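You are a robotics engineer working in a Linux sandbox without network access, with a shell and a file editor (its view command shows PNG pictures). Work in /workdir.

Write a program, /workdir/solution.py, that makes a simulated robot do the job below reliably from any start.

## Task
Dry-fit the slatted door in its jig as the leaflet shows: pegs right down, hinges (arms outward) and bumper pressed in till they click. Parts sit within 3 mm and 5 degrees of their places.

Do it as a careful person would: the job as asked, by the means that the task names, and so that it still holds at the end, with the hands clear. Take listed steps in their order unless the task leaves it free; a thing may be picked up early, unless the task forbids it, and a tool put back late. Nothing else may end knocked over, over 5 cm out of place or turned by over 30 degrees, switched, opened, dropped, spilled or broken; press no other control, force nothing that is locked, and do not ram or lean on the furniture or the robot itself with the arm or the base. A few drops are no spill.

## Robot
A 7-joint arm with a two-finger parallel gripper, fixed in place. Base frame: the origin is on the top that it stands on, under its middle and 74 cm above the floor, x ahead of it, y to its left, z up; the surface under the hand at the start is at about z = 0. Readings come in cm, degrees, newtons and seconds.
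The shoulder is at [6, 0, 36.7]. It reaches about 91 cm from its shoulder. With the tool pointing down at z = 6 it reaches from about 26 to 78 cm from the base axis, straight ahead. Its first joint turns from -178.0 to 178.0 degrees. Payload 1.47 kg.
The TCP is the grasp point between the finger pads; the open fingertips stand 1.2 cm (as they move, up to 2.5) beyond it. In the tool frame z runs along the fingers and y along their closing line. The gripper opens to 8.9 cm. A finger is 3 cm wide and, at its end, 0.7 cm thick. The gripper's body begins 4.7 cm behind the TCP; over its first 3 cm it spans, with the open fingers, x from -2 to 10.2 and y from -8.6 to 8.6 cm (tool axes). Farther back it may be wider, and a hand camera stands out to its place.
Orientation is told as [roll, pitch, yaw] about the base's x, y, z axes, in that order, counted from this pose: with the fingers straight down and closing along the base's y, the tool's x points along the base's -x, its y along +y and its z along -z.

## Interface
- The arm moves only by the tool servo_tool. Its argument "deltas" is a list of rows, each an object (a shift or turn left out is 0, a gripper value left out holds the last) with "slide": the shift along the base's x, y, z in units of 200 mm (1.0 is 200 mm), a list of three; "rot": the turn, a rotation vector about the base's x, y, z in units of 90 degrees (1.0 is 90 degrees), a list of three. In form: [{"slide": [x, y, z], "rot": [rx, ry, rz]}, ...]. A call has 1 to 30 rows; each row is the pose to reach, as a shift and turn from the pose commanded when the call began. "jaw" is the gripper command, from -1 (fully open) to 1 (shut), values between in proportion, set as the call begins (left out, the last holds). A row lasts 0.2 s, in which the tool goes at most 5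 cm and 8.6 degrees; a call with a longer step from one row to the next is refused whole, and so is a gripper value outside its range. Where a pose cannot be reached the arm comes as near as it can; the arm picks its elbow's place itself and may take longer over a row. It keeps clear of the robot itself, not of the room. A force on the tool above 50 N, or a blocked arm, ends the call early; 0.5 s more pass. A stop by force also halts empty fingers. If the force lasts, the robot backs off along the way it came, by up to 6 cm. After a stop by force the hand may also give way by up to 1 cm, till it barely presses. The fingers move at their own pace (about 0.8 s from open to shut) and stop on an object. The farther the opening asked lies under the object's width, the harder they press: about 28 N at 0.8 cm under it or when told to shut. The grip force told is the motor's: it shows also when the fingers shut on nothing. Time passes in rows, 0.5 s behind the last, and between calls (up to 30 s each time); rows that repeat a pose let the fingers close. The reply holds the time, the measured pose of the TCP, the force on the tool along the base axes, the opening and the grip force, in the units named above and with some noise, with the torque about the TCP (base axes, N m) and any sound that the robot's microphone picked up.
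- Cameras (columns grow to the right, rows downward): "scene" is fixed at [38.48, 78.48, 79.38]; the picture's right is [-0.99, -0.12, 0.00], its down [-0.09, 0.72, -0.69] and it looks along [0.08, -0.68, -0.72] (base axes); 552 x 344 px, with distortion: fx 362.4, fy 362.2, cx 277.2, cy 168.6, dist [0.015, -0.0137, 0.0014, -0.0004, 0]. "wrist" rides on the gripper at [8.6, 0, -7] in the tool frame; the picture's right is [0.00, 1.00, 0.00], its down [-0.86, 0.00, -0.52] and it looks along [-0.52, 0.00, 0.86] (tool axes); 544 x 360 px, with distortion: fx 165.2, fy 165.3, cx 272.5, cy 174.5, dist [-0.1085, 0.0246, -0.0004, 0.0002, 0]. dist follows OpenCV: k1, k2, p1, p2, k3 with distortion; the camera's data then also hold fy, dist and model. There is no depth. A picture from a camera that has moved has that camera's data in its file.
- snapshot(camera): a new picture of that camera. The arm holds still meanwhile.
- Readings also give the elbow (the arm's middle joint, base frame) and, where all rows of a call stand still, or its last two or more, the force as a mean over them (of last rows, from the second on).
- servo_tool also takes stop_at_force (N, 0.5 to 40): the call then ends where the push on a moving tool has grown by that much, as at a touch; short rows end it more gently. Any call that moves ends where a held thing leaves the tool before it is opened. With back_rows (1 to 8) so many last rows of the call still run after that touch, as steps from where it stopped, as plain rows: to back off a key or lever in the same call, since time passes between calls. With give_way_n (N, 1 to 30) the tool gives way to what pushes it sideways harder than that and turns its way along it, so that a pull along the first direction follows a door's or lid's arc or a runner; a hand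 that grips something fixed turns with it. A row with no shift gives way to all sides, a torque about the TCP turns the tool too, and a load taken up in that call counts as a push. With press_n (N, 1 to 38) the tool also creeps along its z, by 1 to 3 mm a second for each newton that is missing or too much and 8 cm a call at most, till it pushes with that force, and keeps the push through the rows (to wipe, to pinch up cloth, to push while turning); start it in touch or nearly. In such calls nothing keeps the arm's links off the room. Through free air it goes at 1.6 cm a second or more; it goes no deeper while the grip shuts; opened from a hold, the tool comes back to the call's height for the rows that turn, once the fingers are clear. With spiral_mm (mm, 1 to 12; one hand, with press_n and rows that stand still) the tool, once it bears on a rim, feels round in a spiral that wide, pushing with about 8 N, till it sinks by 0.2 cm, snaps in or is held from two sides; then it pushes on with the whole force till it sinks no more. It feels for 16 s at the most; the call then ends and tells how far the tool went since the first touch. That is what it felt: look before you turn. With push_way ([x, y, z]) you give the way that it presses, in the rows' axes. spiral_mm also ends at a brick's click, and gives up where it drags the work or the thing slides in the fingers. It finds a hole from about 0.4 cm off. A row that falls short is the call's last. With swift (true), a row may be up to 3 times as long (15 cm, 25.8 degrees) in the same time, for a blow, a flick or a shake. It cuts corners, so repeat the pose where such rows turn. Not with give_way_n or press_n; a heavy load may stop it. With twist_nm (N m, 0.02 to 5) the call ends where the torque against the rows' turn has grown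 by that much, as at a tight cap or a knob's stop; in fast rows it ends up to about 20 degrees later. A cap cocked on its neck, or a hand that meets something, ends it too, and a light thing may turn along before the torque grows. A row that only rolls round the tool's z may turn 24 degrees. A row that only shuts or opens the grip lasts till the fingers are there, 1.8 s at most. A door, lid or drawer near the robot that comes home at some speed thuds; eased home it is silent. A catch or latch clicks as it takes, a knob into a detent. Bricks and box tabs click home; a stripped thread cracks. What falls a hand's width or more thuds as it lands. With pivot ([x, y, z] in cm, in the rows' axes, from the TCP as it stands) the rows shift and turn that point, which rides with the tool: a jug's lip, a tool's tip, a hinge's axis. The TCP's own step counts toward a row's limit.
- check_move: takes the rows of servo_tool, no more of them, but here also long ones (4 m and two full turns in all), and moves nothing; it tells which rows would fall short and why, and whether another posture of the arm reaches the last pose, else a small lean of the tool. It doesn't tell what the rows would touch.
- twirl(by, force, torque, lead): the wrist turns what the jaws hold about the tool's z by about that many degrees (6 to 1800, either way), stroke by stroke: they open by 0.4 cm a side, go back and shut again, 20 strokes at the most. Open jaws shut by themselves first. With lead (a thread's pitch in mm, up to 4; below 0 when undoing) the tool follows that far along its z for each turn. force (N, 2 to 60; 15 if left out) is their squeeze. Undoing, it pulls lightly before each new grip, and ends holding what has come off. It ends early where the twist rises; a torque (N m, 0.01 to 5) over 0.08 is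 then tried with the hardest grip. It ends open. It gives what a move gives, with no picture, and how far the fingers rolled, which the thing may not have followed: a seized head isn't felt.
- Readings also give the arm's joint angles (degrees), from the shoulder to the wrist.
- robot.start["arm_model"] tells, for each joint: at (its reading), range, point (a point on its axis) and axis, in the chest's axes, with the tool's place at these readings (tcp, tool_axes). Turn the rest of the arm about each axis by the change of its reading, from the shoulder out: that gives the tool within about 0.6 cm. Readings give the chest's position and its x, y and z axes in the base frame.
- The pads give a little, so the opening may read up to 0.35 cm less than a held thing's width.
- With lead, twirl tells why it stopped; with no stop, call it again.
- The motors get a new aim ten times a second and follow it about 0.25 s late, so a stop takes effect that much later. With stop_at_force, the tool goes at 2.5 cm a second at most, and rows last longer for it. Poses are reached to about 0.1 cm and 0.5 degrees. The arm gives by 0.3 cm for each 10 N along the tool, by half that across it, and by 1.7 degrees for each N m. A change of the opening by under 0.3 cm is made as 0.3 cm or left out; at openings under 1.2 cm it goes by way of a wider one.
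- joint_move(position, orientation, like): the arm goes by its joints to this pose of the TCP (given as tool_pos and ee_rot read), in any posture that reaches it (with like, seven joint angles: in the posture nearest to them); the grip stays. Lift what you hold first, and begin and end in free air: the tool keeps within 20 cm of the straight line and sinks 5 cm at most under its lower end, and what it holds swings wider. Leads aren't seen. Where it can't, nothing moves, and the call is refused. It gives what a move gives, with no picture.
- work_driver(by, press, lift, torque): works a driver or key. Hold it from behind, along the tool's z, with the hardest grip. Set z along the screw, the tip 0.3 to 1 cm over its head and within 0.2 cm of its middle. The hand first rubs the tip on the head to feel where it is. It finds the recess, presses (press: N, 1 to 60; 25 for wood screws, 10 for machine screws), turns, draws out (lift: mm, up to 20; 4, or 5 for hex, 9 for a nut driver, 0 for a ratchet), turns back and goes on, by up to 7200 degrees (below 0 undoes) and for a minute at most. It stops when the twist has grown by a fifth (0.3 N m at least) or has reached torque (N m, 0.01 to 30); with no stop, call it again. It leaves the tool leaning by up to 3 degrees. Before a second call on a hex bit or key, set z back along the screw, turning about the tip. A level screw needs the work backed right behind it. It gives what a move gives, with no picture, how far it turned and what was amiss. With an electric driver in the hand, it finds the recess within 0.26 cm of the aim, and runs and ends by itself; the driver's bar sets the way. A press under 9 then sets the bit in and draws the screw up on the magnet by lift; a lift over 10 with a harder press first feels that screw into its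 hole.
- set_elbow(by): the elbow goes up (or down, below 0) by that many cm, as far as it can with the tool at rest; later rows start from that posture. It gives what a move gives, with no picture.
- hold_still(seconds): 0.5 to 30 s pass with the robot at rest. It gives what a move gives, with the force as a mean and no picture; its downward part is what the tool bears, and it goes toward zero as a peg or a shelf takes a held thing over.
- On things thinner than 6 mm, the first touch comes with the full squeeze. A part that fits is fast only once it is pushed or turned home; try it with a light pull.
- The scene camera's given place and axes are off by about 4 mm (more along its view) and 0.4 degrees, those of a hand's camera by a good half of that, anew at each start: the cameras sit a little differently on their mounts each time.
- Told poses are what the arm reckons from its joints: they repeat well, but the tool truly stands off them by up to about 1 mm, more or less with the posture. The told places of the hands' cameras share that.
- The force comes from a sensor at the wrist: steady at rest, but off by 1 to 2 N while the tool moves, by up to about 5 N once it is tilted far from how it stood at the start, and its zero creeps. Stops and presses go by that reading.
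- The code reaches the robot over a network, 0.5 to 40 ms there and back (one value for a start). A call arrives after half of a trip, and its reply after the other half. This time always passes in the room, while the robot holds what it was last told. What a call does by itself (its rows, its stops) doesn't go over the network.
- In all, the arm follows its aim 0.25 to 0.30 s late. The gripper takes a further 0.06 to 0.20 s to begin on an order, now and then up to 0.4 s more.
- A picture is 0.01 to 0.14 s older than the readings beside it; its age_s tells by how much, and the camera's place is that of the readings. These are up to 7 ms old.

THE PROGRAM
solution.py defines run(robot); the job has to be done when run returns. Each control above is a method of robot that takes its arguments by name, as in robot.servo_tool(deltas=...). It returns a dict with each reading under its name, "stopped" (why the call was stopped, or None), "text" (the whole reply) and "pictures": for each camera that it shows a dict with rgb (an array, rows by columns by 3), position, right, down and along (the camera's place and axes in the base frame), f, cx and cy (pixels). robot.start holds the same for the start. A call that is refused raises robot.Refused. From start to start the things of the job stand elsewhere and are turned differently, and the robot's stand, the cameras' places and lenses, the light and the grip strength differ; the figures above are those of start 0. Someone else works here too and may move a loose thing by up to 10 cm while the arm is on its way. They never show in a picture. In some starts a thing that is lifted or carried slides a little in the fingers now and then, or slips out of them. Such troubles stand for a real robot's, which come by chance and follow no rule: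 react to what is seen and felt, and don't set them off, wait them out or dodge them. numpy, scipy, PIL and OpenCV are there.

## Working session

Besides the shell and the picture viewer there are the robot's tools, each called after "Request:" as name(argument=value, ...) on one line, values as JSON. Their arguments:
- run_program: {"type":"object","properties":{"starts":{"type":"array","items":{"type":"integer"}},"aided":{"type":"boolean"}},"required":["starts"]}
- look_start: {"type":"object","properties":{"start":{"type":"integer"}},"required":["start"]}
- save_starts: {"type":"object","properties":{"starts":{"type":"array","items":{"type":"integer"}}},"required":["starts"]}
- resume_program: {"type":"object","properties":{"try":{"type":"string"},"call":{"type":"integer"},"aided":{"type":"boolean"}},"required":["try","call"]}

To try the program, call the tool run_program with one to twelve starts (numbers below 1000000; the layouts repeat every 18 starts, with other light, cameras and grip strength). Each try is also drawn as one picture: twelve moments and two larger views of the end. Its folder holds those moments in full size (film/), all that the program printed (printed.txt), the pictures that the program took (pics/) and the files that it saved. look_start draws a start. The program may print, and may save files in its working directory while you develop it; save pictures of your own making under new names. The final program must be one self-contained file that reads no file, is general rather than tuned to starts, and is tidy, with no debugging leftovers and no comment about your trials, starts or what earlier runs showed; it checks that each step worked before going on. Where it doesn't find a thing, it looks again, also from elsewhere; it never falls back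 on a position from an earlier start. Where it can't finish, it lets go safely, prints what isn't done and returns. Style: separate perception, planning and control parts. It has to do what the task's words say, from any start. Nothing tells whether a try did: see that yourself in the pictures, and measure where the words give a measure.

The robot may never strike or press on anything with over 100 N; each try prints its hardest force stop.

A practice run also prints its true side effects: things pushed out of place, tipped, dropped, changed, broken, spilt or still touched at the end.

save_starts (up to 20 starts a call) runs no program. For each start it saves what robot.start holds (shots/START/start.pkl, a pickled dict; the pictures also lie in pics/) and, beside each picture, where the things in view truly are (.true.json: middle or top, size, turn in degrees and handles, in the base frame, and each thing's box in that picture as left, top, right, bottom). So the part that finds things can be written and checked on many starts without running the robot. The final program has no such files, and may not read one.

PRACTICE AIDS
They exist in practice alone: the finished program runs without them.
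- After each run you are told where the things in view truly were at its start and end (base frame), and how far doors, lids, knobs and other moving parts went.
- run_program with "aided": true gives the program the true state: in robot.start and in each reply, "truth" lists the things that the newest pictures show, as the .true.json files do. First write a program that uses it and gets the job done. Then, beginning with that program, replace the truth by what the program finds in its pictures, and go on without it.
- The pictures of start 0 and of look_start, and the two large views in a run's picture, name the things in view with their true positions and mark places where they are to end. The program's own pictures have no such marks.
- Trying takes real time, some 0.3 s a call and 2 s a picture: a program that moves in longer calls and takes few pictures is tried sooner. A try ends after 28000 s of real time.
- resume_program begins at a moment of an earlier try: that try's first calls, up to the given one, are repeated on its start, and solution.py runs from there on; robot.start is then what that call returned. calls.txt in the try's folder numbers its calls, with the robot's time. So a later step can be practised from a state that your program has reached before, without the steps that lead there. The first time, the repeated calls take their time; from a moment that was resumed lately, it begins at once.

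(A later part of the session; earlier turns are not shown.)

```bash
cd /workdir && cat src/60_arm.py src/65_scout.py
```

```text
# ======================================================================================
# Control: the arm and the gripper
# ======================================================================================

class Setback(Exception):
    """A step did not work out; the job looks afresh and tries again."""


class Arm:
    """Moves the tool. pose is where it is read to be, aim is where it was last told to be."""

    def __init__(self, robot):
        self.robot, self.kinematics = robot, Kinematics(robot.start)
        self.mounts = {"wrist": Mount(), "scene": Mount()}
        self.sounds = []
        self._read(robot.start)
        self.aim, self.rest = self.pose, self.force
        self.camera = inverse(self.pose) @ camera_pose(robot.start["pictures"]["wrist"])

    def _read(self, reply):
        self.reply, self.stopped = reply, reply["stopped"]
        self.pose = shift(*reply["tool_pos"])
        self.pose[:3, :3] = Rotation.from_euler("xyz", reply["ee_rot"], degrees=True).as_matrix()
        self.pose = self.pose @ FINGERS_DOWN
        self.joints, self.opening, self.elbow = np.array(reply["joint angles"]), reply["grip_width"], reply["elbow"][2]
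        self.force = np.array(reply.get("mean force", reply["contact_force"]))
        self.sounds += re.findall(r"snap|click|pop|thud", " ".join(re.findall(r"heard.*", reply["text"])))

    def view(self, camera="wrist"):
        """A new picture. The hand is in free air meanwhile, so the force then counts as none."""
        picture, self.rest = self.robot.snapshot(camera=camera)["pictures"][camera], self.force
        if camera != "wrist":
            return View(picture, self.mounts[camera])
        self.pose = camera_pose(picture) @ inverse(self.camera)
        return View(picture, self.mounts[camera], self.pose, self.opening)

    def _rows(self, poses):
        steps = [difference(pose, self.aim) for pose in poses]
        return [{"slide": (step[:3] / 20).tolist(), "rot": (step[3:] / (np.pi / 2)).tolist()} for step in steps]

    def _servo(self, poses, **options):
        """Runs up to 30 rows, and keeps track of the aim that the robot holds. Returns whether they all ran."""
        start = self.aim
        self._read(self.robot.servo_tool(deltas=self._rows(poses), **options))
        self.aim, load = poses[-1], np.linalg.norm(self.force - self.rest)
        trace(options, len(poses), self)  #dev
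        ran = not self.stopped and gap(self.pose, self.aim)[0] < 1.6 + 0.05 * load
        if not ran:
            way = unit(poses[-1][:3, 3] - start[:3, 3])
            self.aim = shift(*(way * (way @ (self.pose[:3, 3] - self.aim[:3, 3])))) @ self.aim
        off, askew = gap(self.pose, self.aim)
        if (not ran or load < 3) and (off > 0.3 or askew > 1.2):
            self.aim = self.pose
        elif ran and load < 3:
            step = difference(self.pose, self.aim)
            self.aim = moved(self.aim, 0.6 * np.r_[step[:3] * (off > 0.13), step[3:] * (askew > 0.7)])
        return ran

    def follow(self, waypoints, pace=3.5, **options):
        """Goes through the poses at up to pace cm a row. Returns whether it got to the last."""
        poses, last = [], self.aim
        for waypoint in waypoints:
            distance, angle = gap(waypoint, last)
            count, step = int(max(distance / pace, angle / 8)) + 1, difference(waypoint, last)
            poses += [moved(last, step * k / count) for k in range(1, count + 1)]
            last = waypoint
        return all(self._servo(poses[k:k + 30], **options) for k in range(0, len(poses), 30))

    def line(self, goal, pace=3.5, **options):
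        return self.follow([goal], pace, **options)

    def feel(self, goal, force=4.0, pace=0.1):
        """Goes slowly toward the goal. Returns whether it touched something on the way."""
        return not self.line(goal, pace, stop_at_force=force)

    def trim(self, goal):
        """Takes up what the tool stands off the goal, if that is more than the joints' play."""
        if gap(self.pose, goal)[0] > 0.1:
            self._servo([shift(*0.6 * (goal - self.pose)[:3, 3]) @ self.aim])

    def grip(self, opening):
        self._servo([self.aim], jaw=float(np.clip(1 - 2 * opening / FULLY_OPEN, -1, 1)))

    def press(self, force, rows=5, **options):
        """Pushes straight down with a force. The aim creeps meanwhile, so it is taken up afresh."""
        start = self.pose
        self._servo([self.aim] * rows, press_n=force, push_way=[0, 0, -1], **options)
        self.aim = self.pose
        return start[2, 3] - self.pose[2, 3]

    def push(self, most):
        """Pushes down harder step by step, till it hears something or reaches the force, and eases off.
        The arm yields outward under the load, so the aim is led inward to keep the push straight.
        Returns the height at which it ended."""
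        start, rest, heard = self.aim, self.force, len(self.sounds)
        inward = -unit(self.kinematics.outward(self.pose[:3, 3]))
        for _ in range(30):
            force = self.force - rest
            if force[2] > most or len(self.sounds) > heard:
                break
            down = np.clip(0.04 * (most + 1 - force[2]), 0.05, 0.25)
            if not self._servo([shift(*(down * (0.5 * inward - Z) + 0.015 * force * (1, 1, 0))) @ self.aim]):
                break
            log('    push', (self.pose - start)[:3, 3].round(2), (self.force - rest).round(1), self.reply['torque'], self.sounds[heard:])  #dev
        height = self.pose[2, 3]
        self.line(shift(*(self.pose - start)[:3, 3]) @ start, 0.6)
        return height

    def raise_elbow(self):
        try:
            self._read(self.robot.set_elbow(by=25))
        except self.robot.Refused:
            pass

    def wait(self, seconds=0.5):
        self._read(self.robot.hold_still(seconds=seconds))

    def repose(self, goal, joints):
        """Goes to the goal by the joints, ending in the given posture. Returns whether it did."""
        angles = Rotation.from_matrix((goal @ FINGERS_DOWN)[:3, :3]).as_euler("xyz", degrees=True)
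        try:
            self._read(self.robot.joint_move(position=goal[:3, 3].tolist(), orientation=angles.tolist(),
                                             like=joints.tolist()))
        except self.robot.Refused:
            return False
        arrived = not self.stopped and gap(self.pose, goal)[0] < 0.5
        self.aim = goal if arrived else self.pose
        return arrived


# ======================================================================================
# Control: going about and looking
# ======================================================================================

# Places in the jig's frame to look at, and from how high, for each side of the bench.
STATIONS = {FRAME_SIDE: [(-24, 3, 22), (-28, -3, 22), (-40, 3, 22), (-42, -3, 22)],
            SLAT_SIDE: [(28, 6, 20), (32, 4, 20), (22, -10, 16), (22, -14, 16), (36, -14, 16), (36, -10, 16)],
            JIG_TOP: [(0, 8, 20), (0, -10, 20), (0, -2, 22)]}


class Scout:
    """Takes the hand about, and keeps the bench up to date with what its camera shows."""

    def __init__(self, arm, bench, planner):
        self.arm, self.bench, self.planner = arm, bench, planner

    def travel(self, goal, part=None):
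        """Takes the tool to the goal, clear of everything; part is in the hand."""
        arm, joints = self.arm, self.planner.kinematics.posture(goal)
        if joints is None:
            raise Setback("a pose is out of reach")
        for _ in range(3):
            path = self.planner.path(arm.joints, arm.aim, goal, joints, arm.opening, part)
            held = part and inverse(arm.aim) @ part.pose
            arrived = arm.follow(path, 2.5 if part else 3.5)
            if part:
                if arm.opening < 0.3 or "leaves" in str(arm.stopped):
                    raise Setback(f"the {part.kind.name} slipped out")
                part.pose = arm.pose @ held
            elbow = self.planner.kinematics.chain(joints)[1][3, 2]
            if arrived and arm.elbow < elbow - 5:
                arm.raise_elbow()
                log('elbow', arm.joints.round(), joints.round(), arm.elbow, elbow)  #dev
            if arrived and (part or arm.elbow > elbow - 15 and np.abs(arm.joints - joints)[4:].max() < 90):
                return
            log('travel trouble', arrived, arm.stopped, arm.joints.round(), joints.round())  #dev
            self._untangle()
        raise Setback("the arm did not get there")

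    def _untangle(self):
        """Brings the arm into its usual posture, high over the jig."""
        arm = self.arm
        arm.line(raised(arm.aim, max(0, 24 - arm.aim[2, 3])))
        place = self.bench.at(0, -6, 32)
        inward = heading(-self.planner.kinematics.outward(place))
        goal = tool_pose(place, inward)
        arm.repose(goal, self.planner.kinematics.posture(goal))

    def view(self):
        view = self.arm.view()
        register(view, self.bench.landmarks, self.bench.bodies)
        return view

    def look(self, point, height, earlier=(), take=None):
        """A new view of a point, unlike the earlier ones, in a list; empty if there is no way to it."""
        tool = self.planner.lookout(point, height, self.arm.aim, earlier)
        if tool is None:
            return []
        if self.arm.opening < 8:
            self.arm.grip(FULLY_OPEN)
        self.travel(tool)
        return [(take or self.view)()]

    def tour(self, side, take=None):
        views = []
        for x, y, height in STATIONS[side]:
            views += self.look(self.bench.at(x, y, 2), height, views[-1:], take)
        return views

    def find_jig(self):
        """Finds the jig in the scene camera's picture; if the arm is in the way, it moves aside."""
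        arm = self.arm
        arm.line(raised(arm.aim, max(0, 36 - arm.aim[2, 3])))
        for swing in (0, 35, -70):
            arm.line(turn(Z, swing) @ arm.aim)
            view = arm.view("scene")
            jig = find_fixture(JIG, [view], np.eye(4), (-20, 85, -75, 75), np.arange(0, 360, 4), 0.8)
            if jig and support(jig, [view]) > 0.35 and colour_match(jig, [view]) > 0.4:
                self.bench.jig = jig
                return
        raise Setback("the jig is not to be seen")

    def survey(self):
        """Finds the jig, the boards and the parts, and how the hand's camera sits and tints."""
        bench, mount, views, sightings = self.bench, self.arm.mounts["wrist"], [], []
        self.find_jig()
        self._untangle()
        for _ in range(3):
            views += self.look(bench.at(0, 0, 2), 22, views, self.arm.view)
        for view in views:
            jig = find_fixture(JIG, [view], bench.jig.pose, (-6, 6, -6, 6), np.arange(-4, 5))
            if jig and support(jig, [view]) > 0.45:
                sightings.append((view, bench.jig, measure_edges(view, jig, [], 2)))
        if len(sightings) < 2:
            raise Setback("the jig is not where it seemed")
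        calibrate(mount, [bench.jig], sightings, (60, 30, 10, 5, 3, 1, 1))
        pad = apply(bench.jig.pose, patch(-6, 6, -10, 10, 2.6))
        mount.grey = np.median(np.concatenate([tint(colours_at(view, pad[view.sees(pad)])) for view in views]), axis=0)
        bench.boards, toured = [], {}
        for side, shape, x in ((SLAT_SIDE, SLAT_BOARD, 30), (FRAME_SIDE, FRAME_BOARD, -32)):
            toured[side] = self.tour(side, self.arm.view)
            board = find_fixture(shape, toured[side], bench.jig.pose, (x - 8, x + 8, -8, 8), np.arange(-12, 13, 2))
            bench.boards += [board] if board else []
            views += toured[side]
        for reach in (4, 2):
            sightings = [(view, body, measure_edges(view, body, bench.bodies, reach))
                         for view in views for body in bench.landmarks]
            calibrate(mount, bench.landmarks, sightings, (2, 1, 0.7))
        for view in views:
            register(view, bench.landmarks, bench.bodies)
        for kind in KINDS:
            self._take_stock(kind, toured[kind.home], kind.home)
        report(self)  #dev

    def _take_stock(self, kind, views, limits):
        """Adds the missing parts of a kind that the views show plainly; returns the doubtful sightings."""
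        bench = self.bench
        bench.adopt(bench.in_sockets(kind, views), views)
        if not bench.missing(kind):
            return []
        found = bench.candidates(kind, views, limits, 5 + bench.missing(kind))
        log('stock', kind.name, brief(bench, found))  #dev
        sure = bench.adopt([part for part in found if not kind.is_small or part.middle[2] > 0], views, 1.25 if kind.is_small else 1)
        return [part for part in found if part not in sure and part.score > 0.4 * kind.trust]

    def inspect(self, kind, point, reach):
        """Looks closely around a point for a part of the kind; adds and returns it, or None."""
        bench, views = self.bench, []
        for _ in range(3 if kind.is_small else 2):
            views += self.look(point, 13 if kind.is_small else 20, views)
        if not views:
            return None
        found = [part for part in bench.in_sockets(kind, views) if np.linalg.norm(part.middle - point) < reach]
        found += bench.candidates(kind, views, bench.around(point, reach), 16 if kind.is_small else 6, close=True)
        found.sort(key=lambda part: -part.score)
        log('inspect', kind.name, brief(bench, found[:6]))  #dev
        new = bench.adopt(found[:1], views)
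        snap(kind.name, views, found[:1], bench)  #dev
        return new[0] if new else None

    def find_again(self, part, reach):
        """Forgets where the part was and looks for it around there. Returns it afresh, or None."""
        self.bench.parts.remove(part)
        return self.inspect(part.kind, part.middle, reach)

    def search(self, kind):
        """Goes over the whole bench, the kind's own side first, till it has found one more of the kind."""
        for side in sorted(STATIONS, key=lambda side: (side != kind.home, side != JIG_TOP)):
            missing = self.bench.missing(kind)
            doubtful = self._take_stock(kind, self.tour(side), side)
            if self.bench.missing(kind) < missing:
                return
            for part in doubtful[:4]:
                if self.inspect(kind, part.middle, 3 + 0.3 * kind.shape.radius):
                    return
        raise Setback(f"no {kind.name} is to be seen")
```

```bash
cd /workdir && cat src/70_job.py x_dev.py mk.py st.py lg.sh
```

```text
# ======================================================================================
# Control: handling the parts
# ======================================================================================

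class Hand:
    """Picks parts up, sets them down, and fits them into their seats."""

    def __init__(self, arm, bench, planner, scout):
        self.arm, self.bench, self.planner, self.scout = arm, bench, planner, scout
        self.part = self.grasp = self.held = None
        self.drift, self.heard = np.eye(4), 0

    def _reckoned(self, tool):
        """The pose to tell the arm so that the tool truly gets there."""
        return inverse(self.drift) @ tool

    def pick(self, move):
        """Takes the part after a last look at it."""
        arm, part, grasp = self.arm, move.part, move.grasp
        part.pose = move.stance
        self.scout.travel(backed(part.pose @ grasp.entry, 5))
        arm.grip(grasp.opening + 1.5 * part.kind.is_small)
        view = self.scout.view()
        shown = self.bench.refit(part, [view])
        log('last look', part.kind.name, '%.2f' % part.score, 'moved %.2f %.1f' % gap(part.pose, move.stance))  #dev
        snap('last', [view], [part], self.bench)  #dev
        if not shown or part.shape.apart(part.pose, move.stance) > 0.6:
            raise Astray(part)
        self.drift = view.drift
        entry = self._reckoned(part.pose @ grasp.entry)
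        if part.kind.is_small:
            arm.grip(grasp.opening)
        if arm.feel(entry, 7, 0.3):
            arm.line(backed(arm.aim, 4))
            raise Astray(part)
        arm.trim(entry)
        arm.grip(0)
        log('gripped %.2f of %.2f' % (arm.opening, grasp.width), arm.force, 'off %.2f %.2f' % gap(arm.pose, entry))  #dev
        if not -0.45 < arm.opening - grasp.width < 0.3 + 0.5 * (grasp.opening - grasp.width) * (not part.is_level):
            arm.grip(grasp.opening)
            arm.line(backed(arm.aim, 5))
            raise Astray(part)
        self.part, self.grasp, self.heard = part, grasp, len(arm.sounds)
        self.held = shift(*(inverse(arm.pose) @ entry)[:3, 3] * (1, 0, 1)) @ grasp.held
        part.pose = self.drift @ arm.pose @ self.held
        arm.line(raised(arm.aim, part.kind.entry + 0.7), 0.6)
        self._still_holding()

    def _still_holding(self):
        self.part.pose = self.drift @ self.arm.pose @ self.held
        if self.arm.opening < self.grasp.width - 0.6:
            raise Setback(f"the {self.part.kind.name} slipped out")

    def measure(self):
        """Looks how the part sits in the fingers, and where the hand truly is."""
        part, view = self.part, self.scout.view()
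        self.drift = view.drift
        tool = self.drift @ self.arm.pose
        axes = block_diag(tool[:3, :3], tool[:3, :3])
        belief = axes @ np.diag(1 / np.array([0.08, 0.05, 0.05, *np.radians([0.4, 1.0, 0.4])]) ** 2) @ axes.T
        part.pose = tool @ self.held
        fit(part, [view], belief, (6, 3, 2), self.bench.bodies)
        part.score = support(part, [view], self.bench.bodies)
        log('in hand %.2f' % part.score, ps(inverse(tool) @ part.pose @ inverse(self.held)), 'drift %.2f %.2f' % gap(tool, self.arm.pose))  #dev
        snap('held', [view], [part], self.bench)  #dev
        self.held = inverse(tool) @ part.pose

    def carry(self, target, height):
        """Brings the part to that height over the target."""
        self.part.pose = self.arm.aim @ self.held
        self.scout.travel(raised(target @ inverse(self.held), height), self.part)
        self._still_holding()

    def let_go(self):
        arm, part = self.arm, self.part
        part.pose = self.drift @ arm.pose @ self.held
        arm.grip(self.grasp.opening)
        self.part = None
        arm.line(backed(arm.aim, 2), 0.5)
        arm.line(backed(arm.aim, 3))

    def lower(self, target, force=5):
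        """Lowers the part onto the target. Returns how far above it the part has touched."""
        arm, goal = self.arm, self._reckoned(target @ inverse(self.held))
        height = arm.pose[2, 3] - goal[2, 3]
        arm.line(raised(goal, height - 0.3), 0.5)
        arm.trim(raised(goal, height - 0.3))
        touched = arm.feel(raised(arm.aim, -height - 0.2), force, 0.12)
        self._still_holding()
        log('  lowered', touched, ps(inverse(arm.pose) @ goal), arm.force, arm.reply['torque'])  #dev
        return arm.pose[2, 3] - goal[2, 3]

    def place(self, target, entry=0.0):
        """Brings the part to the target, feeling for the way in from the height entry, and lets go of it.
        Returns whether it did; if the part does not go in, it stays in the hand."""
        arm, play = self.arm, 0.4 if self.part.kind.is_small else 0.25
        self.carry(target, entry + 0.9)
        for width in (2.5, 4, 6):
            self.measure()
            above = self.lower(target, 8 if entry else 4)
            if entry and play < above < entry + 1.2:
                above -= arm.press(10, spiral_mm=width)
                log('  spiral %.2f' % above, arm.force, arm.stopped)  #dev
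            if above < play or not entry:
                self.let_go()
                return True
            arm.line(raised(arm.aim, max(entry + 0.9 - above, 0.8)), 0.5)
        return False

    def press_in(self, part, pose):
        """Pushes on the part's top with the shut fingertips: a peg right down, the others till they click.
        Returns whether it is home."""
        arm = self.arm
        top = apply(pose, (-0.1 * (part.kind is HINGES), 0, part.shape.high[2]))
        tool = self.planner.prod(top, arm.aim, part)
        if tool is None:
            raise Setback(f"the {part.kind.name} cannot be pressed")
        tool = self._reckoned(tool)
        if gap(arm.aim, tool)[0] > 8 or gap(arm.aim, tool)[1] > 20:
            self.scout.travel(raised(tool, 3))
        arm.grip(0)
        arm.line(raised(tool, max(part.place[2] - pose[2, 3], 0) + 0.9))
        touched = arm.feel(raised(tool, -0.5), 4, 0.15)
        height = arm.pose[2, 3] - tool[2, 3]
        log('  top at %.2f' % height, touched)  #dev
        if touched and (part.kind is PEGS or height < 0.6):
            height = arm.push(10 if part.kind is PEGS else 46) - tool[2, 3]
        arm.line(raised(arm.aim, 3))
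        if not touched or height > 0.6:
            raise Astray(part)
        return height < 0.3 if part.kind is PEGS else arm.sounds[self.heard:][-1:] in (["snap"], ["click"])

    def draw_nearer(self, part):
        """Draws a part that lies out of reach toward the robot, under the shut fingertips."""
        arm, plan = self.arm, self.planner.drag(part)
        if not plan:
            raise Setback(f"the {part.kind.name} cannot be reached")
        tool, way = plan
        self.scout.travel(backed(tool, 5))
        arm.grip(0)
        arm.line(raised(tool, 1))
        if arm.feel(raised(tool, -0.7), 4, 0.1):
            start = arm.pose
            arm.line(shift(*way) @ arm.aim, 0.8, press_n=6, push_way=[0, 0, -1])
            log('dragged', ps(arm.pose), ps(start), arm.force, arm.stopped)  #dev
            arm.aim = arm.pose
            part.pose = shift(*(arm.pose - start)[:2, 3]) @ part.pose
        arm.line(raised(arm.aim, 4))


class Astray(Setback):
    """A part is not as it was last seen."""

    def __init__(self, part):
        super().__init__(f"the {part.kind.name} is not as it was seen")
        self.part = part


# ======================================================================================
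# The job
# ======================================================================================

class Job:
    def __init__(self, robot):
        self.arm, self.bench = Arm(robot), Bench()
        self.planner = Planner(self.arm.kinematics, self.bench)
        self.scout = Scout(self.arm, self.bench, self.planner)
        self.hand = Hand(self.arm, self.bench, self.planner, self.scout)

    def sees_home(self, part, seat):
        """Looks at the part, from a second side if need be. Returns whether it sits in the seat."""
        bench, views = self.bench, [self.scout.view()]
        for _ in range(2):
            part.is_level = False
            shown = bench.refit(part, views, spread(0.3, 0.15, 1.5, 2))
            if shown:
                bench.level(part, views)
            snap('check', views, [part], self.bench)  #dev
            log('  home?', part.kind.name, '%.2f' % part.score, part.is_level, ps(inverse(seat.pose(bench.jig)) @ part.pose), '%.2f' % part.shape.apart(part.pose, seat.pose(bench.jig)))  #dev
            if shown and seat.holds(part, bench.jig) and (part.is_level or part.kind.is_small) or len(views) > 1:
                break
            views += self.scout.look(part.middle, 14, views)
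        if not shown:
            raise Astray(part)
        return seat.holds(part, bench.jig)

    def finish(self, part, seat):
        """Makes sure that a part in its seat is home, and books it there."""
        if part.shape.is_round or self.sees_home(part, seat):
            if not part.kind.is_small or self.hand.press_in(part, seat.pose(self.bench.jig)):
                seat.book(part, self.bench.jig)
                log('DONE', self.bench.seats.index(seat), part.kind.name, self.arm.reply['time'])  #dev
                snap('done', [], [], self.bench)  #dev

    def fit(self, move, seat):
        """Takes a part to its seat. If it does not go in, it is put back, and the seat is looked at."""
        hand, kind = self.hand, seat.kind
        log('MOVE', kind.name, '%.2f' % move.cost, ps(inverse(self.bench.jig.pose) @ move.stance @ move.grasp.entry))  #dev
        hand.pick(move)
        if hand.place(move.target, kind.entry):
            move.part.pose = move.target
            return self.finish(move.part, seat)
        hand.place(move.stance)
        if self.bench.missing(kind):
            self.scout.inspect(kind, move.target[:3, 3], 3)
        raise Astray(move.part)

    def make_handy(self, part, seat):
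        """Brings a part that cannot be taken to its seat as it lies into a better position."""
        hand, planner = self.hand, self.planner
        if not part.kind.is_small:
            hand.draw_nearer(part)
            self.scout.find_again(part, 12)
            return
        part = self.scout.find_again(part, 3)
        if not part or planner.into_seat(part, seat):
            return
        move = planner.stand_up(part) or planner.lay_out(part)
        if not move:
            raise Setback(f"there is no way to take the {part.kind.name}")
        log('TURN', part.kind.name, '%.2f' % move.cost, ps(inverse(self.bench.jig.pose) @ move.stance @ move.grasp.entry), ps(inverse(self.bench.jig.pose) @ move.target @ inverse(move.grasp.held)))  #dev
        hand.pick(move)
        hand.place(move.target)
        self.scout.find_again(part, 4)

    def advance(self, seat):
        """Does the next thing that filling the seat takes."""
        bench = self.bench
        if not bench.loose(seat.kind):
            self.scout.search(seat.kind)
        goal = seat.pose(bench.jig)[:3, 3]
        parts = sorted(bench.loose(seat.kind), key=lambda part: np.linalg.norm(part.place - goal))
        if seat.holds(parts[0], bench.jig):
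            return self.finish(parts[0], seat)
        for part in parts:
            move = self.planner.into_seat(part, seat)
            if move:
                return self.fit(move, seat)
        self.make_handy(parts[0], seat)

    def recover(self, setback):
        """Lets go of what is held, and looks for the part that went astray."""
        part = getattr(setback, "part", None) or self.hand.part
        if self.hand.part:
            self.hand.let_go()
        if part in self.bench.parts:
            self.scout.find_again(part, 12)

    def fill(self, seat):
        for _ in range(8):
            try:
                self.advance(seat)
            except Setback as setback:
                log('SETBACK', setback)  #dev
                self.recover(setback)
            if seat.part:
                return True
        return False

    def run(self):
        self.scout.survey()
        for seat in self.bench.seats:
            if self.bench.seats.index(seat) in SKIP: continue  #dev
            if not seat.part and not self.fill(seat):
                print(f"Not done: a {seat.kind.name} and what follows it.")
                break
        self.arm.line(raised(self.arm.aim, 10))


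def run(robot):
    Job(robot).run()
np.set_printoptions(suppress=True, linewidth=200)
import time as _time, traceback as _tb, warnings as _w
_w.simplefilter('ignore')
SKIP = (); MAXSET = 4
_log = []; _state = {'n': 0, 'call': 0}
def log(*a):
    with open('log.txt', 'a') as f: print(_state['call'], *a, file=f)
    if a[0] == 'SETBACK':
        _state['n'] += 1
        if _state['n'] > MAXSET: raise RuntimeError('too many setbacks')
def ps(p): return '[%.2f %.2f %.2f | %.1f %.1f %.1f]' % (*p[:3, 3], *Rotation.from_matrix(p[:3, :3]).as_euler('xyz', degrees=True))
def brief(bench, parts): return ' '.join('%.2f(%.1f,%.1f,%.1f T%.0f)' % (c.score, *apply(inverse(bench.jig.pose), c.middle), lean(c.pose[:3, 2])) for c in parts)
def extra(arm):
    return [l[:160] for l in arm.reply['text'].split('\n') if l.split(':')[0] not in ('time','tool_pos','ee_rot','contact_force','mean force','torque','grip_width','finger_force','joint angles','elbow','chest position','chest axes') and not l.startswith('joints allow') and not l.startswith('truth')]
def trace(options, n, arm):
    with open('trace.txt', 'a') as f: print(_state['call'], n, options, ps(arm.aim), arm.reply['tool_pos'], arm.force, arm.opening, arm.joints, extra(arm), file=f)
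def report(scout):
    b = scout.bench
    log('jig', ps(b.jig.pose), 'mount', ps(scout.arm.mounts['wrist'].pose), [ps(inverse(b.jig.pose) @ x.pose) for x in b.boards])
    for k in KINDS: log('  ', k.name, brief(b, [p for p in b.parts if p.kind is k]))
def snap(name, views, parts, bench):
    ims = []
    for v in views:
        im = cv2.resize((255 * (v.rgb / 255.) ** .8).astype(np.uint8), None, fx=2, fy=2, interpolation=cv2.INTER_CUBIC)
        for b in parts:
            px = v.outline(b, bench.bodies)[1]
            for u in ((px + .5) * 2 - .5).round().astype(int): im[u[1]:u[1] + 2, u[0]:u[0] + 2] = (0, 255, 0)
        if parts and parts[0].kind.is_small:
            im = cv2.getRectSubPix(im, (300, 300), tuple(np.clip(v.pixels(parts[0].middle) * 2, 0, (1087, 719)).round()))
        ims.append(im[::-1, ::-1, ::-1])
    if ims: cv2.imwrite('s%04d_%s.jpg' % (_state['call'], name.replace(' ', '_')), np.hstack(ims))
    import pickle
    with open('s%04d.pkl' % _state['call'], 'wb') as f:
        pickle.dump(dict(name=name, call=_state['call'], views=[dict(call=v.call, drift=v.drift, tool=v.tool, opening=v.opening) for v in views], mount=_state['mount'].pose, grey=_state['mount'].grey, jig=bench.jig.pose,
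                         boards=[(x.shape is SLAT_BOARD, x.pose) for x in bench.boards], parts=[(p.kind.name, p.pose, p.seat and bench.seats.index(p.seat), p.is_level) for p in bench.parts], focus=[(p.kind.name, p.pose) for p in parts]), f)
class _Counted:
    def __init__(self, robot): self._r, self.start, self.Refused = robot, robot.start, robot.Refused
    def __getattr__(self, name):
        def call(**k):
            _state['call'] += 1
            return getattr(self._r, name)(**k)
        return call
_view = Arm.view
def _view2(self, *a, **k):
    v = _view(self, *a, **k); v.call = _state['call']; _state['mount'] = self.mounts['wrist']; v.opening = self.opening; return v
Arm.view = _view2
RESUME = None
_survey = Scout.survey
def _resume(self):
    if RESUME is None: return _survey(self)
    import pickle, base64
    s = pickle.loads(base64.b64decode(RESUME)); b = self.bench; m = self.arm.mounts['wrist']
    m.pose, m.grey = s['mount'], s['grey']
    b.jig = Body(JIG, s['jig']); b.boards = [Body(SLAT_BOARD if k else FRAME_BOARD, p) for k, p in s['boards']]
    K = {k.name: k for k in KINDS}
    for n, p, seat, lev in s['parts']:
        q = Part(K[n], p); q.is_level = lev; b.parts.append(q)
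        if seat is not None: q.seat = b.seats[seat]; q.seat.part = q
    _state['call'] = s['call']; _state['mount'] = m
Scout.survey = _resume
_run = run
def run(robot):
    t = _time.time(); c = _time.process_time()
    try: _run(_Counted(robot))
    except Exception: print(_tb.format_exc()[-120:]); log(_tb.format_exc())
    print('calls', _state['call'], 'real %.0f cpu %.0f' % (_time.time() - t, _time.process_time() - c), 'setbacks', open('log.txt').read().count('SETBACK'))
"""mk.py [run call] [python statements appended]"""
import sys,glob,pickle,base64
s=''.join(open(f).read() for f in sorted(glob.glob('/workdir/src/*.py')))+open('/workdir/x_dev.py').read()
a=sys.argv[1:]
if len(a)>1 and a[1].isdigit():
    st=pickle.load(open(glob.glob('/workdir/runs/%s*'%a[0])[0]+'/s%04d.pkl'%int(a[1]),'rb')); st['call']=int(a[1])
    s+='RESUME = %r\n'%base64.b64encode(pickle.dumps(st)).decode(); a=a[2:]
s+='\n'.join(a)+'\n'
compile(s,'s','exec'); open('/workdir/solution.py','w').write(s)
from dv import *
def log(*a): print(*a)
def brief(bench, parts): return ' '.join('%.2f(%.1f,%.1f,%.1f T%.0f)' % (c.score, *apply(inverse(bench.jig.pose), c.middle), lean(c.pose[:3, 2])) for c in parts)
def picmap(run):
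    calls=[l.split() for l in open(run+'/calls.txt')]
    snaps=[int(c[0]) for c in calls if len(c)>3 and c[3]=='snapshot']
    files=sorted((f for f in glob.glob(run+'/pics/*.png') if not os.path.basename(f).startswith('000')),key=lambda f:int(os.path.basename(f).split('_')[0]))
    return dict(zip(snaps[-len(files):],files))
def load(run,call):
    run=glob.glob('/workdir/runs/%s*'%run)[0]; pm=picmap(run)
    s=pickle.load(open(run+'/s%04d.pkl'%call,'rb'))
    m=Mount(); m.pose,m.grey=s['mount'],s['grey']
    b=Bench(); b.jig=Body(JIG,s['jig']); b.boards=[Body(SLAT_BOARD if k else FRAME_BOARD,p) for k,p in s['boards']]
    K={k.name:k for k in KINDS}
    for n,p,seat,lev in s['parts']:
        q=Part(K[n],p); q.is_level=lev; b.parts.append(q)
        if seat is not None: q.seat=b.seats[seat]; q.seat.part=q
    focus=[next((q for q in b.parts if np.allclose(q.pose,p)),None) or Part(K[n],p) for n,p in s['focus']]
    V=[]
    for v in s['views']:
        w=View(loadpic(pm[v['call']]),m,v['tool'],v['opening']); w.drift=v['drift']; V.append(w)
    return b,V,focus
def rel(b,p): return ps(inverse(b.jig.pose)@(p.pose if hasattr(p,'pose') else p))
#!/bin/sh
# brief log of a run
for d in /workdir/runs/$1*; do echo "== $d"; grep -v "  push \|last look\|gripped\|in hand\|lowered\|top at\|  home?\| MOVE\|^[0-9]*    \|elbow" $d/log.txt | cut -c1-${2:-190} | awk '/DONE/{printf "%s:%s@%s ", $3,$1,$NF; n=1; next} {if(n)print ""; n=0; print}'; echo; done
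```

```bash
cd /workdir && cat src/20_view.py src/25_search.py; cat dv.py ed.py
```

```text
# ======================================================================================
# Perception: pictures, and fitting shapes to their edges
# ======================================================================================

class Mount:
    """How a camera truly sits, relative to its told pose, and the tint in which it shows grey."""

    def __init__(self):
        self.pose, self.grey = np.eye(4), np.array([0.02, -0.06])


def camera_pose(picture):
    return frame(picture["right"], picture["along"], picture["position"])


def hand_shadow(opening):
    """A solid that covers the hand as its own camera sees it."""
    tip, half = finger_reach(opening), opening / 2
    boxes = [(-4, 3.9, -9, 9, -14, -5.4)]
    for side in (-1, 1):
        boxes += [(-1.65, 1.65, side * (half - 0.08), side * (half + 0.85), tip - 4.5, tip + 0.15),
                  (-1.2, 1.2, side * half, side * (half + 1.45), tip - 4.5, tip - 0.6),
                  (-2, 2, side * min(half - 0.1, 1.5), side * (half + 2.2), -9, tip - 4.6),
                  (-2, 2, side * (half - 0.1), side * (half + 2.2), -9, tip - 3.5),
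                  (-2, 2, side * half, side * 9, -9, tip - 4.6)]
    return Solid(boxes)


class View:
    """A picture with its camera. tool and opening are given for the camera on the hand.
    drift takes the poses that the arm reckoned for this picture to where they truly were."""

    def __init__(self, picture, mount, tool=None, opening=None):
        self.rgb, self.mount, self.tool, self.drift = picture["rgb"], mount, tool, np.eye(4)
        self.told = camera_pose(picture)
        self.focal = np.array([picture["f"], picture.get("fy", picture["f"])])
        self.centre = np.array([picture["cx"], picture["cy"]])
        self.lens = np.array(picture.get("dist", np.zeros(5)), float)
        self.smooth = cv2.GaussianBlur(self.rgb.astype(np.float32), (0, 0), 0.7)
        self.slopes = [cv2.Sobel(self.smooth, -1, i, 1 - i, scale=1 / 8) for i in (1, 0)]
        self.light = cv2.GaussianBlur(self.smooth.mean(2), (0, 0), 2.5) + 40
        self.shadow = None if tool is None else hand_shadow(opening)

    @property
    def hand(self):
        return self.shadow and Body(self.shadow, self.drift @ self.tool)

    @property
    def pose(self):
        return self.drift @ self.told @ self.mount.pose

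    @property
    def eye(self):
        return self.pose[:3, 3]

    def pixels_of_local(self, local):
        depth = np.maximum(local[..., 2], 1e-3)
        x, y = local[..., 0] / depth, local[..., 1] / depth
        k1, k2, p1, p2, k3 = self.lens
        r2 = np.minimum(x * x + y * y, 50)
        gain = 1 + r2 * (k1 + r2 * (k2 + r2 * k3))
        bent = np.stack([x * gain + 2 * p1 * x * y + p2 * (r2 + 2 * x * x),
                         y * gain + p1 * (r2 + 2 * y * y) + 2 * p2 * x * y], -1)
        return bent * self.focal + self.centre

    def pixels(self, points):
        return self.pixels_of_local(apply(inverse(self.pose), points))

    def inside(self, pixels, margin=4):
        return ((pixels > margin) & (pixels < np.array(self.rgb.shape[1::-1]) - 1 - margin)).all(-1)

    def clear(self, parts=(), fixtures=()):
        """The mask of the pixels that show neither the hand, nor the parts, nor the fixtures' edges."""
        mask = np.zeros(self.rgb.shape[:2], np.uint8)
        mask[2:-2, 2:-2] = 1
        clouds = [apply(self.hand.pose, box_points(box, 1.5)) for box in self.shadow.boxes] if self.hand else []
        for part in parts:
            points = apply(part.pose, part.shape.points + 0.1 * part.shape.out)
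            rank = np.argsort(part.shape.points[:, np.argmax(part.shape.high - part.shape.low)])
            clouds += [points[rank[int(a * len(rank)):int((a + 0.4) * len(rank))]] for a in (0, 0.2, 0.4, 0.6)]
        for cloud in clouds:
            local = apply(inverse(self.pose), cloud)
            pixels = self.pixels_of_local(local[local[:, 2] > 0.4 * np.linalg.norm(local, axis=1)])
            if len(pixels):
                cv2.fillConvexPoly(mask, cv2.convexHull(np.round(pixels).astype(np.int32)), 0)
        for fixture in fixtures:
            points, pixels, normals, _ = self.outline(fixture)
            length = 0.6 * fixture.shape.step * self.focal[0] / np.linalg.norm(points - self.eye, axis=1)
            runs = normals[:, ::-1] * (1, -1) * length[:, None]
            cv2.polylines(mask, np.round(np.stack([pixels - runs, pixels + runs], 1)).astype(np.int32), False, 0, 3)
        return mask

    def sees(self, points, others=()):
        """Whether the points are in the picture and behind neither the hand nor the others."""
        seen = self.inside(self.pixels(points))
        for body in ([self.hand] if self.hand else []) + list(others):
            if seen.any():
                seen[seen] = ~body.hides(points[seen], self.eye)
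        return seen

    def outline(self, body, others=()):
        """The body's visible edge points, their pixels, the edges' normals there and how telling they are."""
        points, along, out, telling = body.shape.edges(apply(inverse(body.pose), self.eye))
        axes = body.pose[:3, :3].T
        points, along, out = apply(body.pose, points), along @ axes, out @ axes
        seen = self.sees(points + 0.06 * out, [other for other in others if other is not body])
        points, along, telling = points[seen], along[seen], telling[seen]
        pixels = self.pixels(points)
        run = self.pixels(points + 0.01 * along) - pixels
        across = np.linalg.norm(run, axis=1) > 0.002 * self.focal[0] / np.linalg.norm(points - self.eye, axis=1)
        return points[across], pixels[across], unit(run[across, ::-1] * (1, -1)), telling[across]

    def contrast(self, pixels, normals, offsets):
        """The strength of edges across the normals, at these offsets from the pixels."""
        spots = (pixels[:, None] + offsets[:, None] * normals[:, None]).astype(np.float32)
        dx, dy = (cv2.remap(slope, spots, None, cv2.INTER_CUBIC) for slope in self.slopes)
        nx, ny = normals[:, 0, None, None], normals[:, 1, None, None]
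        power = ((dx * nx + dy * ny) ** 2 - (dx * ny - dy * nx) ** 2).mean(-1)
        return np.sqrt(np.maximum(power, 0)) / cv2.remap(self.light, pixels[:, None].astype(np.float32), None,
                                                         cv2.INTER_LINEAR, borderMode=cv2.BORDER_REPLICATE)

    def nearest_edges(self, pixels, normals, reach):
        """The offset to the likeliest edge along each normal, and how clear it is (0 to 1)."""
        offsets = np.arange(-reach - 1, reach + 1.01, 0.5)
        strength = self.contrast(pixels, normals, offsets)
        inner = strength[:, 2:-2]
        peaks = (inner >= strength[:, 1:-3]) & (inner > strength[:, 3:-1])
        clear = inner ** 2 / (inner ** 2 + 0.025 ** 2)
        best = (peaks * clear * np.sqrt(inner) * np.exp(-(offsets[2:-2] / reach) ** 2 * 1.5)).argmax(1)
        rows = np.arange(len(pixels))
        before, at, after = (strength[rows, best + k] for k in (0, 2, 4))
        fine = np.clip(0.5 * (before - after) / np.minimum(before - 2 * at + after, -1e-6), -0.5, 0.5)
        return offsets[best + 2] + fine, clear[rows, best] * peaks[rows, best]


def crowded(pixels, normals, span=3.5):
    """Marks edge points that have another edge running alongside, too close to tell apart."""
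    marks = np.zeros(len(pixels), bool)
    i, j = cKDTree(pixels).query_pairs(span + 1, output_type="ndarray").T
    across = np.abs(((pixels[i] - pixels[j]) * normals[i]).sum(1))
    close = (np.abs((normals[i] * normals[j]).sum(1)) > 0.97) & (across > 0.6) & (across < span)
    marks[i[close]] = marks[j[close]] = True
    return marks


def measure_edges(view, body, others, reach):
    """Pairs the body's edges with the picture's: points in the body's frame, normals, targets, weights."""
    points, pixels, normals, telling = view.outline(body, others)
    if len(points) < 3:
        return None
    offsets, weights = view.nearest_edges(pixels, normals, reach)
    weights = weights * np.where(crowded(pixels, normals), 0.15, 1.0) * (telling > 0)
    return apply(inverse(body.pose), points), normals, (pixels * normals).sum(1) + offsets, weights


def edge_errors(view, body, pairs):
    """The pairs' errors in pixels, with their derivatives by the body's and by the camera's steps."""
    points, normals, targets, _ = pairs
    points = apply(body.pose, points)
    local = apply(inverse(view.pose), points)
    at = (view.pixels_of_local(local + 1e-3 * np.r_[np.zeros((1, 3)), np.eye(3)][:, None]) * normals).sum(-1)
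    slope = (at[1:] - at[0]).T / 1e-3
    world = slope @ view.pose[:3, :3].T
    return targets - at[0], np.c_[world, np.cross(points - body.place, world)], -np.c_[slope, np.cross(local, slope)]


def spread(across, up, tilt, spin):
    """The stiffness of a belief in a pose, from its deviations in cm and degrees."""
    return np.diag(1 / np.array([across, across, up, *np.radians([tilt, tilt, spin])]) ** 2)


def least_squares(terms, scale, stiffness, offset):
    """One robust step. terms are (errors, derivatives, weights); offset is the way gone from the belief."""
    normal, pull = stiffness.copy(), -stiffness @ offset
    for errors, rows, weights in terms:
        weights = weights / (1 + (errors / scale) ** 2) ** 2 * min(1.0, 1 / scale) * 0.5
        normal += rows.T @ (rows * weights[:, None])
        pull += rows.T @ (errors * weights)
    return np.linalg.solve(normal, pull)


def fit(body, views, belief, reaches=(6, 3, 2), others=()):
    """Moves the body till its edges lie on those of the views."""
    start = body.pose
    for reach in reaches:
        found = [(view, measure_edges(view, body, others, reach)) for view in views]
        for scale in (0.6 * reach, 0.4 * reach, 0.3 * reach):
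            terms = [(*edge_errors(view, body, pairs)[:2], pairs[3]) for view, pairs in found if pairs]
            body.pose = moved(body.pose, least_squares(terms, scale, belief, difference(body.pose, start)))


def register(view, landmarks, others):
    """Sets the view's drift so that it shows the landmarks where they are known to be."""
    reckoned, offset = view.told @ view.mount.pose, np.zeros(6)
    for reach in (3, 2):
        found = [(body, measure_edges(view, body, others, reach)) for body in landmarks]
        for scale in (0.5 * reach, 0.3 * reach):
            terms = [(*edge_errors(view, body, pairs)[::2], pairs[3]) for body, pairs in found if pairs]
            offset += least_squares(terms, scale, spread(0.03, 0.03, 0.04, 0.04), offset)
            view.drift = reckoned @ twist(offset) @ inverse(reckoned)


def calibrate(mount, bodies, sightings, scales):
    """Moves the bodies and the mount to agree with the sightings: (view, body, pairs)."""
    starts = [body.pose for body in bodies] + [np.eye(4)]
    stiffness = block_diag(*[spread(2, 0.15, 0.15, 3)] * len(bodies), spread(0.3, 0.3, 0.3, 0.3))
    for scale in scales:
        terms = []
        for view, body, pairs in sightings:
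            if pairs:
                errors, by_body, by_mount = edge_errors(view, body, pairs)
                rows = np.zeros((len(errors), len(starts), 6))
                rows[:, bodies.index(body)], rows[:, -1] = by_body, by_mount
                terms.append((errors, rows.reshape(len(errors), -1), pairs[3]))
        offset = np.concatenate([difference(each.pose, start) for each, start in zip([*bodies, mount], starts)])
        *steps, mount_step = least_squares(terms, scale, stiffness, offset).reshape(-1, 6)
        for body, step in zip(bodies, steps):
            body.pose = moved(body.pose, step)
        mount.pose = mount.pose @ twist(mount_step)


def lengthwise(headings, weights):
    """Marks the edges that run about the commonest way."""
    commonest = np.degrees(np.angle(np.sum(weights * np.exp(2j * np.radians(headings))))) / 2
    return np.abs(wrap(2 * (headings - commonest))) < 60


def balanced(along, across):
    """One score from those of a shape's lengthwise and other edges: mere parallel lines get little."""
    return along ** 0.6 * across ** 0.4


def support(body, views, others=(), masks=None):
    """The share of the body's edges that the views bear out. Outside the masks an edge proves little."""
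    totals, counts = np.zeros(2), np.ones(2)
    for k, view in enumerate(views):
        _, pixels, normals, telling = view.outline(body, others)
        if len(pixels) >= 3:
            offsets, clear = view.nearest_edges(pixels, normals, 2)
            borne = clear * np.exp(-(offsets / 1.3) ** 2)
            if masks:
                columns, rows = np.round(pixels).astype(int).T
                borne = np.where(masks[k][rows, columns], borne, 0.5 * borne)
            along = lengthwise(heading(normals.T), telling)
            groups = np.array([along, ~along]) * telling
            totals, counts = totals + groups @ borne, counts + groups.sum(1)
    return balanced(*(totals / counts))


# ======================================================================================
# Perception: searching a stretch of the bench for a shape
# ======================================================================================

UPRIGHT = np.eye(4)
FLAT = spread(1.5, 0.02, 0.03, 4)

# Log ratios red/green and blue/green against neutral grey, and their tolerance.
COLOURS = {"grey": (-0.01, 0.0, 0.07), "fibre": (0.17, -0.24, 0.09), "red": (0.62, -0.07, 0.25),
           "oak": (0.17, -0.28, 0.11), "walnut": (0.27, -0.19, 0.1), "green": (-0.14, -0.09, 0.07),
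           "beech": (0.37, -0.52, 0.15), "steel": (0.04, -0.06, 0.11), "black": (0.01, -0.02, 0.15)}


def tint(rgb):
    return np.log((rgb[..., ::2] + 4) / (rgb[..., 1:2] + 4))


def likeness(view, rgb, colour):
    """How well these pixels match a colour, from 0 to 1."""
    *wanted, tolerance = COLOURS[colour]
    match = np.exp(-0.5 * ((tint(rgb) - view.mount.grey - wanted) ** 2).sum(-1) / tolerance ** 2)
    if colour == "black":
        match = match / (1 + (rgb.mean(-1) / 70) ** 6)
    return match


def colours_at(view, points):
    return cv2.remap(view.smooth, view.pixels(points)[None].astype(np.float32), None, cv2.INTER_LINEAR)[0]


def colour_match(body, views, others=()):
    """How well the body's faces show their colours in the views, from 0 to 1."""
    shares = []
    for colour, points in body.shape.paint:
        points, found = apply(body.pose, points), []
        for view in views:
            seen = view.sees(points, [other for other in others if other is not body])
            if seen.any():
                found.append(likeness(view, colours_at(view, points[seen]), colour))
        if found:
            shares.append(np.concatenate(found).mean())
    return float(np.mean(shares)) if shares else 0.0


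def bare_table(spots):
    return np.zeros(spots.shape[:-1])


class Chart:
    """What the views show of a level stretch of the bench besides the known things, as maps at any height."""

    def __init__(self, views, origin, limits, cell, margin, parts=(), fixtures=()):
        self.views, self.origin, self.cell = views, origin, cell
        self.masks = [view.clear(parts, fixtures) for view in views]
        self.border = int(margin / cell) + 2
        self.xs, self.ys = (np.arange(a - self.border * cell, b + self.border * cell, cell)
                            for a, b in np.reshape(limits, (2, 2)))
        self.layer = max(0.4, 1.5 * cell)
        self._flat, self._maps = {}, {}

    def _flattened(self, level):
        if level not in self._flat:
            grid = apply(self.origin, np.stack(np.broadcast_arrays(self.xs, self.ys[:, None], level * self.layer), -1))
            self._flat[level] = []
            for view, mask in zip(self.views, self.masks):
                pixels = view.pixels(grid).astype(np.float32)
                clear = cv2.remap(mask, pixels, None, cv2.INTER_NEAREST) > 0
                rates = [np.linalg.norm(np.gradient(pixels, axis=k), axis=-1) for k in (0, 1)]
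                rate = np.sqrt(rates[0] * rates[1]) + 1e-6
                if clear.any():
                    blur = max(0.1, 0.4 * float(np.percentile(rate[clear], 70)) - 0.4)
                    rgb = cv2.remap(cv2.GaussianBlur(view.smooth, (0, 0), blur), pixels, None, cv2.INTER_LINEAR,
                                    borderMode=cv2.BORDER_REPLICATE)
                    self._flat[level].append((view, rgb, np.minimum(rate, 1), clear * rate))
        return self._flat[level]

    def _blend(self, level, measure):
        """The views' mean, which counts for less where only one of them shows the place."""
        flat = self._flattened(level)
        weights = [weight for *_, weight in flat] + [np.full((len(self.ys), len(self.xs)), 1e-3)]
        total = np.sum(weights, axis=0) + 0.6 * np.max(weights, axis=0)
        return sum(measure(view, rgb, rate) * weight for view, rgb, rate, weight in flat) / total

    @staticmethod
    def _edge_field(view, rgb, rate):
        dx, dy = (cv2.Sobel(rgb, -1, i, 1 - i, scale=1 / 8) for i in (1, 0))
        light = cv2.GaussianBlur(rgb.mean(2), (0, 0), 2) + 40
        field = ((dx + 1j * dy) ** 2).mean(2) / (light * rate) ** 2
        return field / (np.abs(field) + 0.03 ** 2)

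    def map(self, level, what):
        """The map of a colour, or of edges that run in one of twelve directions."""
        if (level, what) not in self._maps:
            if what in COLOURS:
                values = self._blend(level, lambda view, rgb, rate: likeness(view, rgb, what))
            elif what == "edges":
                values = self._blend(level, self._edge_field)
            else:
                values = np.maximum(-(self.map(level, "edges") * np.exp(-2j * np.pi * what / 12)).real, 0)
            self._maps[level, what] = values.astype(np.complex64 if what == "edges" else np.float32)
        return self._maps[level, what]

    def _mean_at(self, points, kinds, window):
        """For each place in the window, the mean of the maps at these points around it."""
        left, top, width, height = window
        spots = np.round(points / (self.cell, self.cell, self.layer)).astype(int) + (left, top, 0)
        spots = {(*spot, kind) for spot, kind in zip(spots.tolist(), kinds)}
        total = np.zeros((height, width), np.float32)
        for i, j, level, kind in spots:
            total += self.map(level, kind)[j:j + height, i:i + width]
        return total / max(len(spots), 1)

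    def _floors(self, ground, slack):
        """The heights to lie on, each with its window and the places in it that are near that height."""
        inner = slice(self.border, -self.border)
        heights = ground(np.stack(np.meshgrid(self.xs[inner], self.ys[inner]), -1))
        for height in np.unique(heights):
            places = cv2.dilate((heights == height).astype(np.uint8), np.ones((2 * int(slack / self.cell) + 1,) * 2))
            left, top, across, down = cv2.boundingRect(places)
            yield height, (left + self.border, top + self.border, across, down), places[top:top + down, left:left + across]

    def search(self, shape, rests, spins, count, apart, ground=bare_table):
        """The best poses of the shape, lying on the ground in one of the rests, spun by one of the angles."""
        found = []
        for (height, window, places), rest in itertools.product(self._floors(ground, 0.3 * shape.radius), rests):
            points, along, _, telling = shape.edges(apply(inverse(rest), (0, 0, 1e3)))
            along = along @ rest[:3, :3].T
            chosen = np.flatnonzero((np.abs(along[:, 2]) < 0.8) & (telling > 0))[::max(1, len(points) // 200)]
            points, headings = points[chosen], heading(along[chosen].T)
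            group = lengthwise(headings, 1)
            for spin in spins[:1] if shape.is_round and rest[2, 2] > 0.9 else spins:
                pose = turn(Z, spin) @ raised(rest, height)
                ways = np.round((headings + spin) / 15).astype(int) % 12
                edges = [self._mean_at(apply(pose, points[some]), ways[some].tolist(), window) for some in (group, ~group)]
                colours = [self._mean_at(apply(pose, spots), itertools.repeat(colour), window)
                           for colour, spots in shape.paint]
                score = balanced(*edges) * (0.1 + np.mean(colours, axis=0)) * places
                peaks = np.argwhere((score == cv2.dilate(score, np.ones((7, 7), np.uint8))) & (score > 0.02))
                for j, i in peaks[np.argsort(-score[tuple(peaks.T)])[:count]]:
                    found.append((score[j, i], self.origin @ shift(self.xs[i + window[0]], self.ys[j + window[1]]) @ pose))
        best = []
        for score, pose in sorted(found, key=lambda entry: -entry[0])[:200 * count]:
            if len(best) < count and all(apart(pose, other) for _, other in best):
                best.append((score, pose))
        return best


def find_fixture(shape, views, origin, limits, spins, cell=0.25):
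    """The likeliest pose of a flat shape that stands on the table, as a body; None if there is no sign of it."""
    chart = Chart(views, origin, limits, cell, shape.radius)
    found = chart.search(shape, [UPRIGHT], spins, 4, lambda pose, other: shape.apart(pose, other) > 3 * cell)
    bodies = [Body(shape, pose) for _, pose in found]
    for body in bodies:
        fit(body, views, FLAT, (5, 3, 2))
    return max(bodies, key=lambda body: support(body, views) * colour_match(body, views), default=None)


import glob,json,os,pickle,time,sys
import dl
from dl import save,loadpic
_src=''.join(open(f).read() for f in sorted(glob.glob('/workdir/src/*.py')))
exec(compile(_src,'src','exec'))
_s,_c=np.sin(np.radians(31.1)),np.cos(np.radians(31.1))
CAM0=frame((0,1,0),(-_s,0,_c),(8.6,0,-7))
def mkview(f,mount,opening=8.9):
    p=loadpic(f)
    if 'scene' in f: return View(p,mount)
    told=frame(p['right'],p['along'],p['position'])
    return View(p,mount,told@inverse(CAM0),opening)
def flat(x,y,z,yaw): return shift(x,y,z)@turn(Z,yaw)
def draw(view,bodies,others=(),s=3,box=None,flip=True,gam=0.8,cols=None):
    im=cv2.resize((255*(view.rgb/255.)**gam).astype(np.uint8),None,fx=s,fy=s,interpolation=cv2.INTER_CUBIC)
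    for k,b in enumerate(bodies):
        _,px,_n,_t=view.outline(b,list(bodies)+list(others))
        for u in ((px+.5)*s-.5).round().astype(int): im[u[1]:u[1]+2,u[0]:u[0]+2]=(cols[k] if cols else (0,255,0))
    if box is not None:
        c=view.pixels(np.array(box[0]))*s; h=int(box[1]*s)
        im=cv2.getRectSubPix(im,(2*h,2*h),tuple(np.clip(c,0,np.array(im.shape[1::-1])).round()))
    return im[::-1,::-1] if flip else im
def tile(ims,n):
    ims=list(ims)
    while len(ims)%n: ims.append(ims[0]*0)
    return np.vstack([np.hstack(ims[i:i+n]) for i in range(0,len(ims),n)])
def ps(p): return '[%.2f %.2f %.2f | %.2f %.2f %.2f]'%(*p[:3,3],*Rotation.from_matrix(p[:3,:3]).as_euler('xyz',degrees=True))
def offs(items,sym=(1,),nmin=25):
    G={}
    for b,Vs,B in items:
      for v in Vs:
        pr=measure_edges(v,b,B,3)
        if pr is None: continue
        e,J,_=edge_errors(v,b,pr); J=J[:,:3]@b.pose[:3,:3]
        d,idx=cKDTree(b.shape.points).query(pr[0])
        for dd,i,ee,j,w in zip(d,idx,e,J,pr[3]):
            a=b.shape.along[i]; p=b.shape.points[i]
            if w<0.3 or dd>1e-6 or np.abs(a).max()<0.9999 or abs(b.shape.out[i]).max()>0.99: continue
            ax=np.abs(a).argmax(); o=[k for k in range(3) if k!=ax]
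            sg=np.array([np.sign(p[k]) if k in sym else 1 for k in o])
            G.setdefault(('xyz'[ax],)+tuple(np.round(p[o]*sg,2)),[]).append(np.r_[j[o]*sg,ee])
    for k in sorted(G):
        A=np.array(G[k])
        if len(A)<nmin: continue
        w=np.ones(len(A))
        for _ in range(8):
            x=np.linalg.solve((A[:,:2].T*w)@A[:,:2]+np.eye(2)*50,(A[:,:2].T*w)@A[:,2]); r=A[:,2]-A[:,:2]@x; w=1/(1+(r/.7)**2)
        print('  %s(%.2f,%.2f)->(%.2f,%.2f) n%d'%(k[0],*k[1:],*(np.array(k[1:])+x),len(A)),end='')
    print()
def sub(f,a,b,n=1):
    f='/workdir/'+f; s=open(f).read(); assert a in s,(f,a); open(f,'w').write(s.replace(a,b,n))
def between(f,a,b,new):
    """replace from the start of a up to (not including) b"""
    f='/workdir/'+f; s=open(f).read(); i=s.index(a); j=s.index(b,i+1) if b else len(s); open(f,'w').write(s[:i]+new+s[j:])
```

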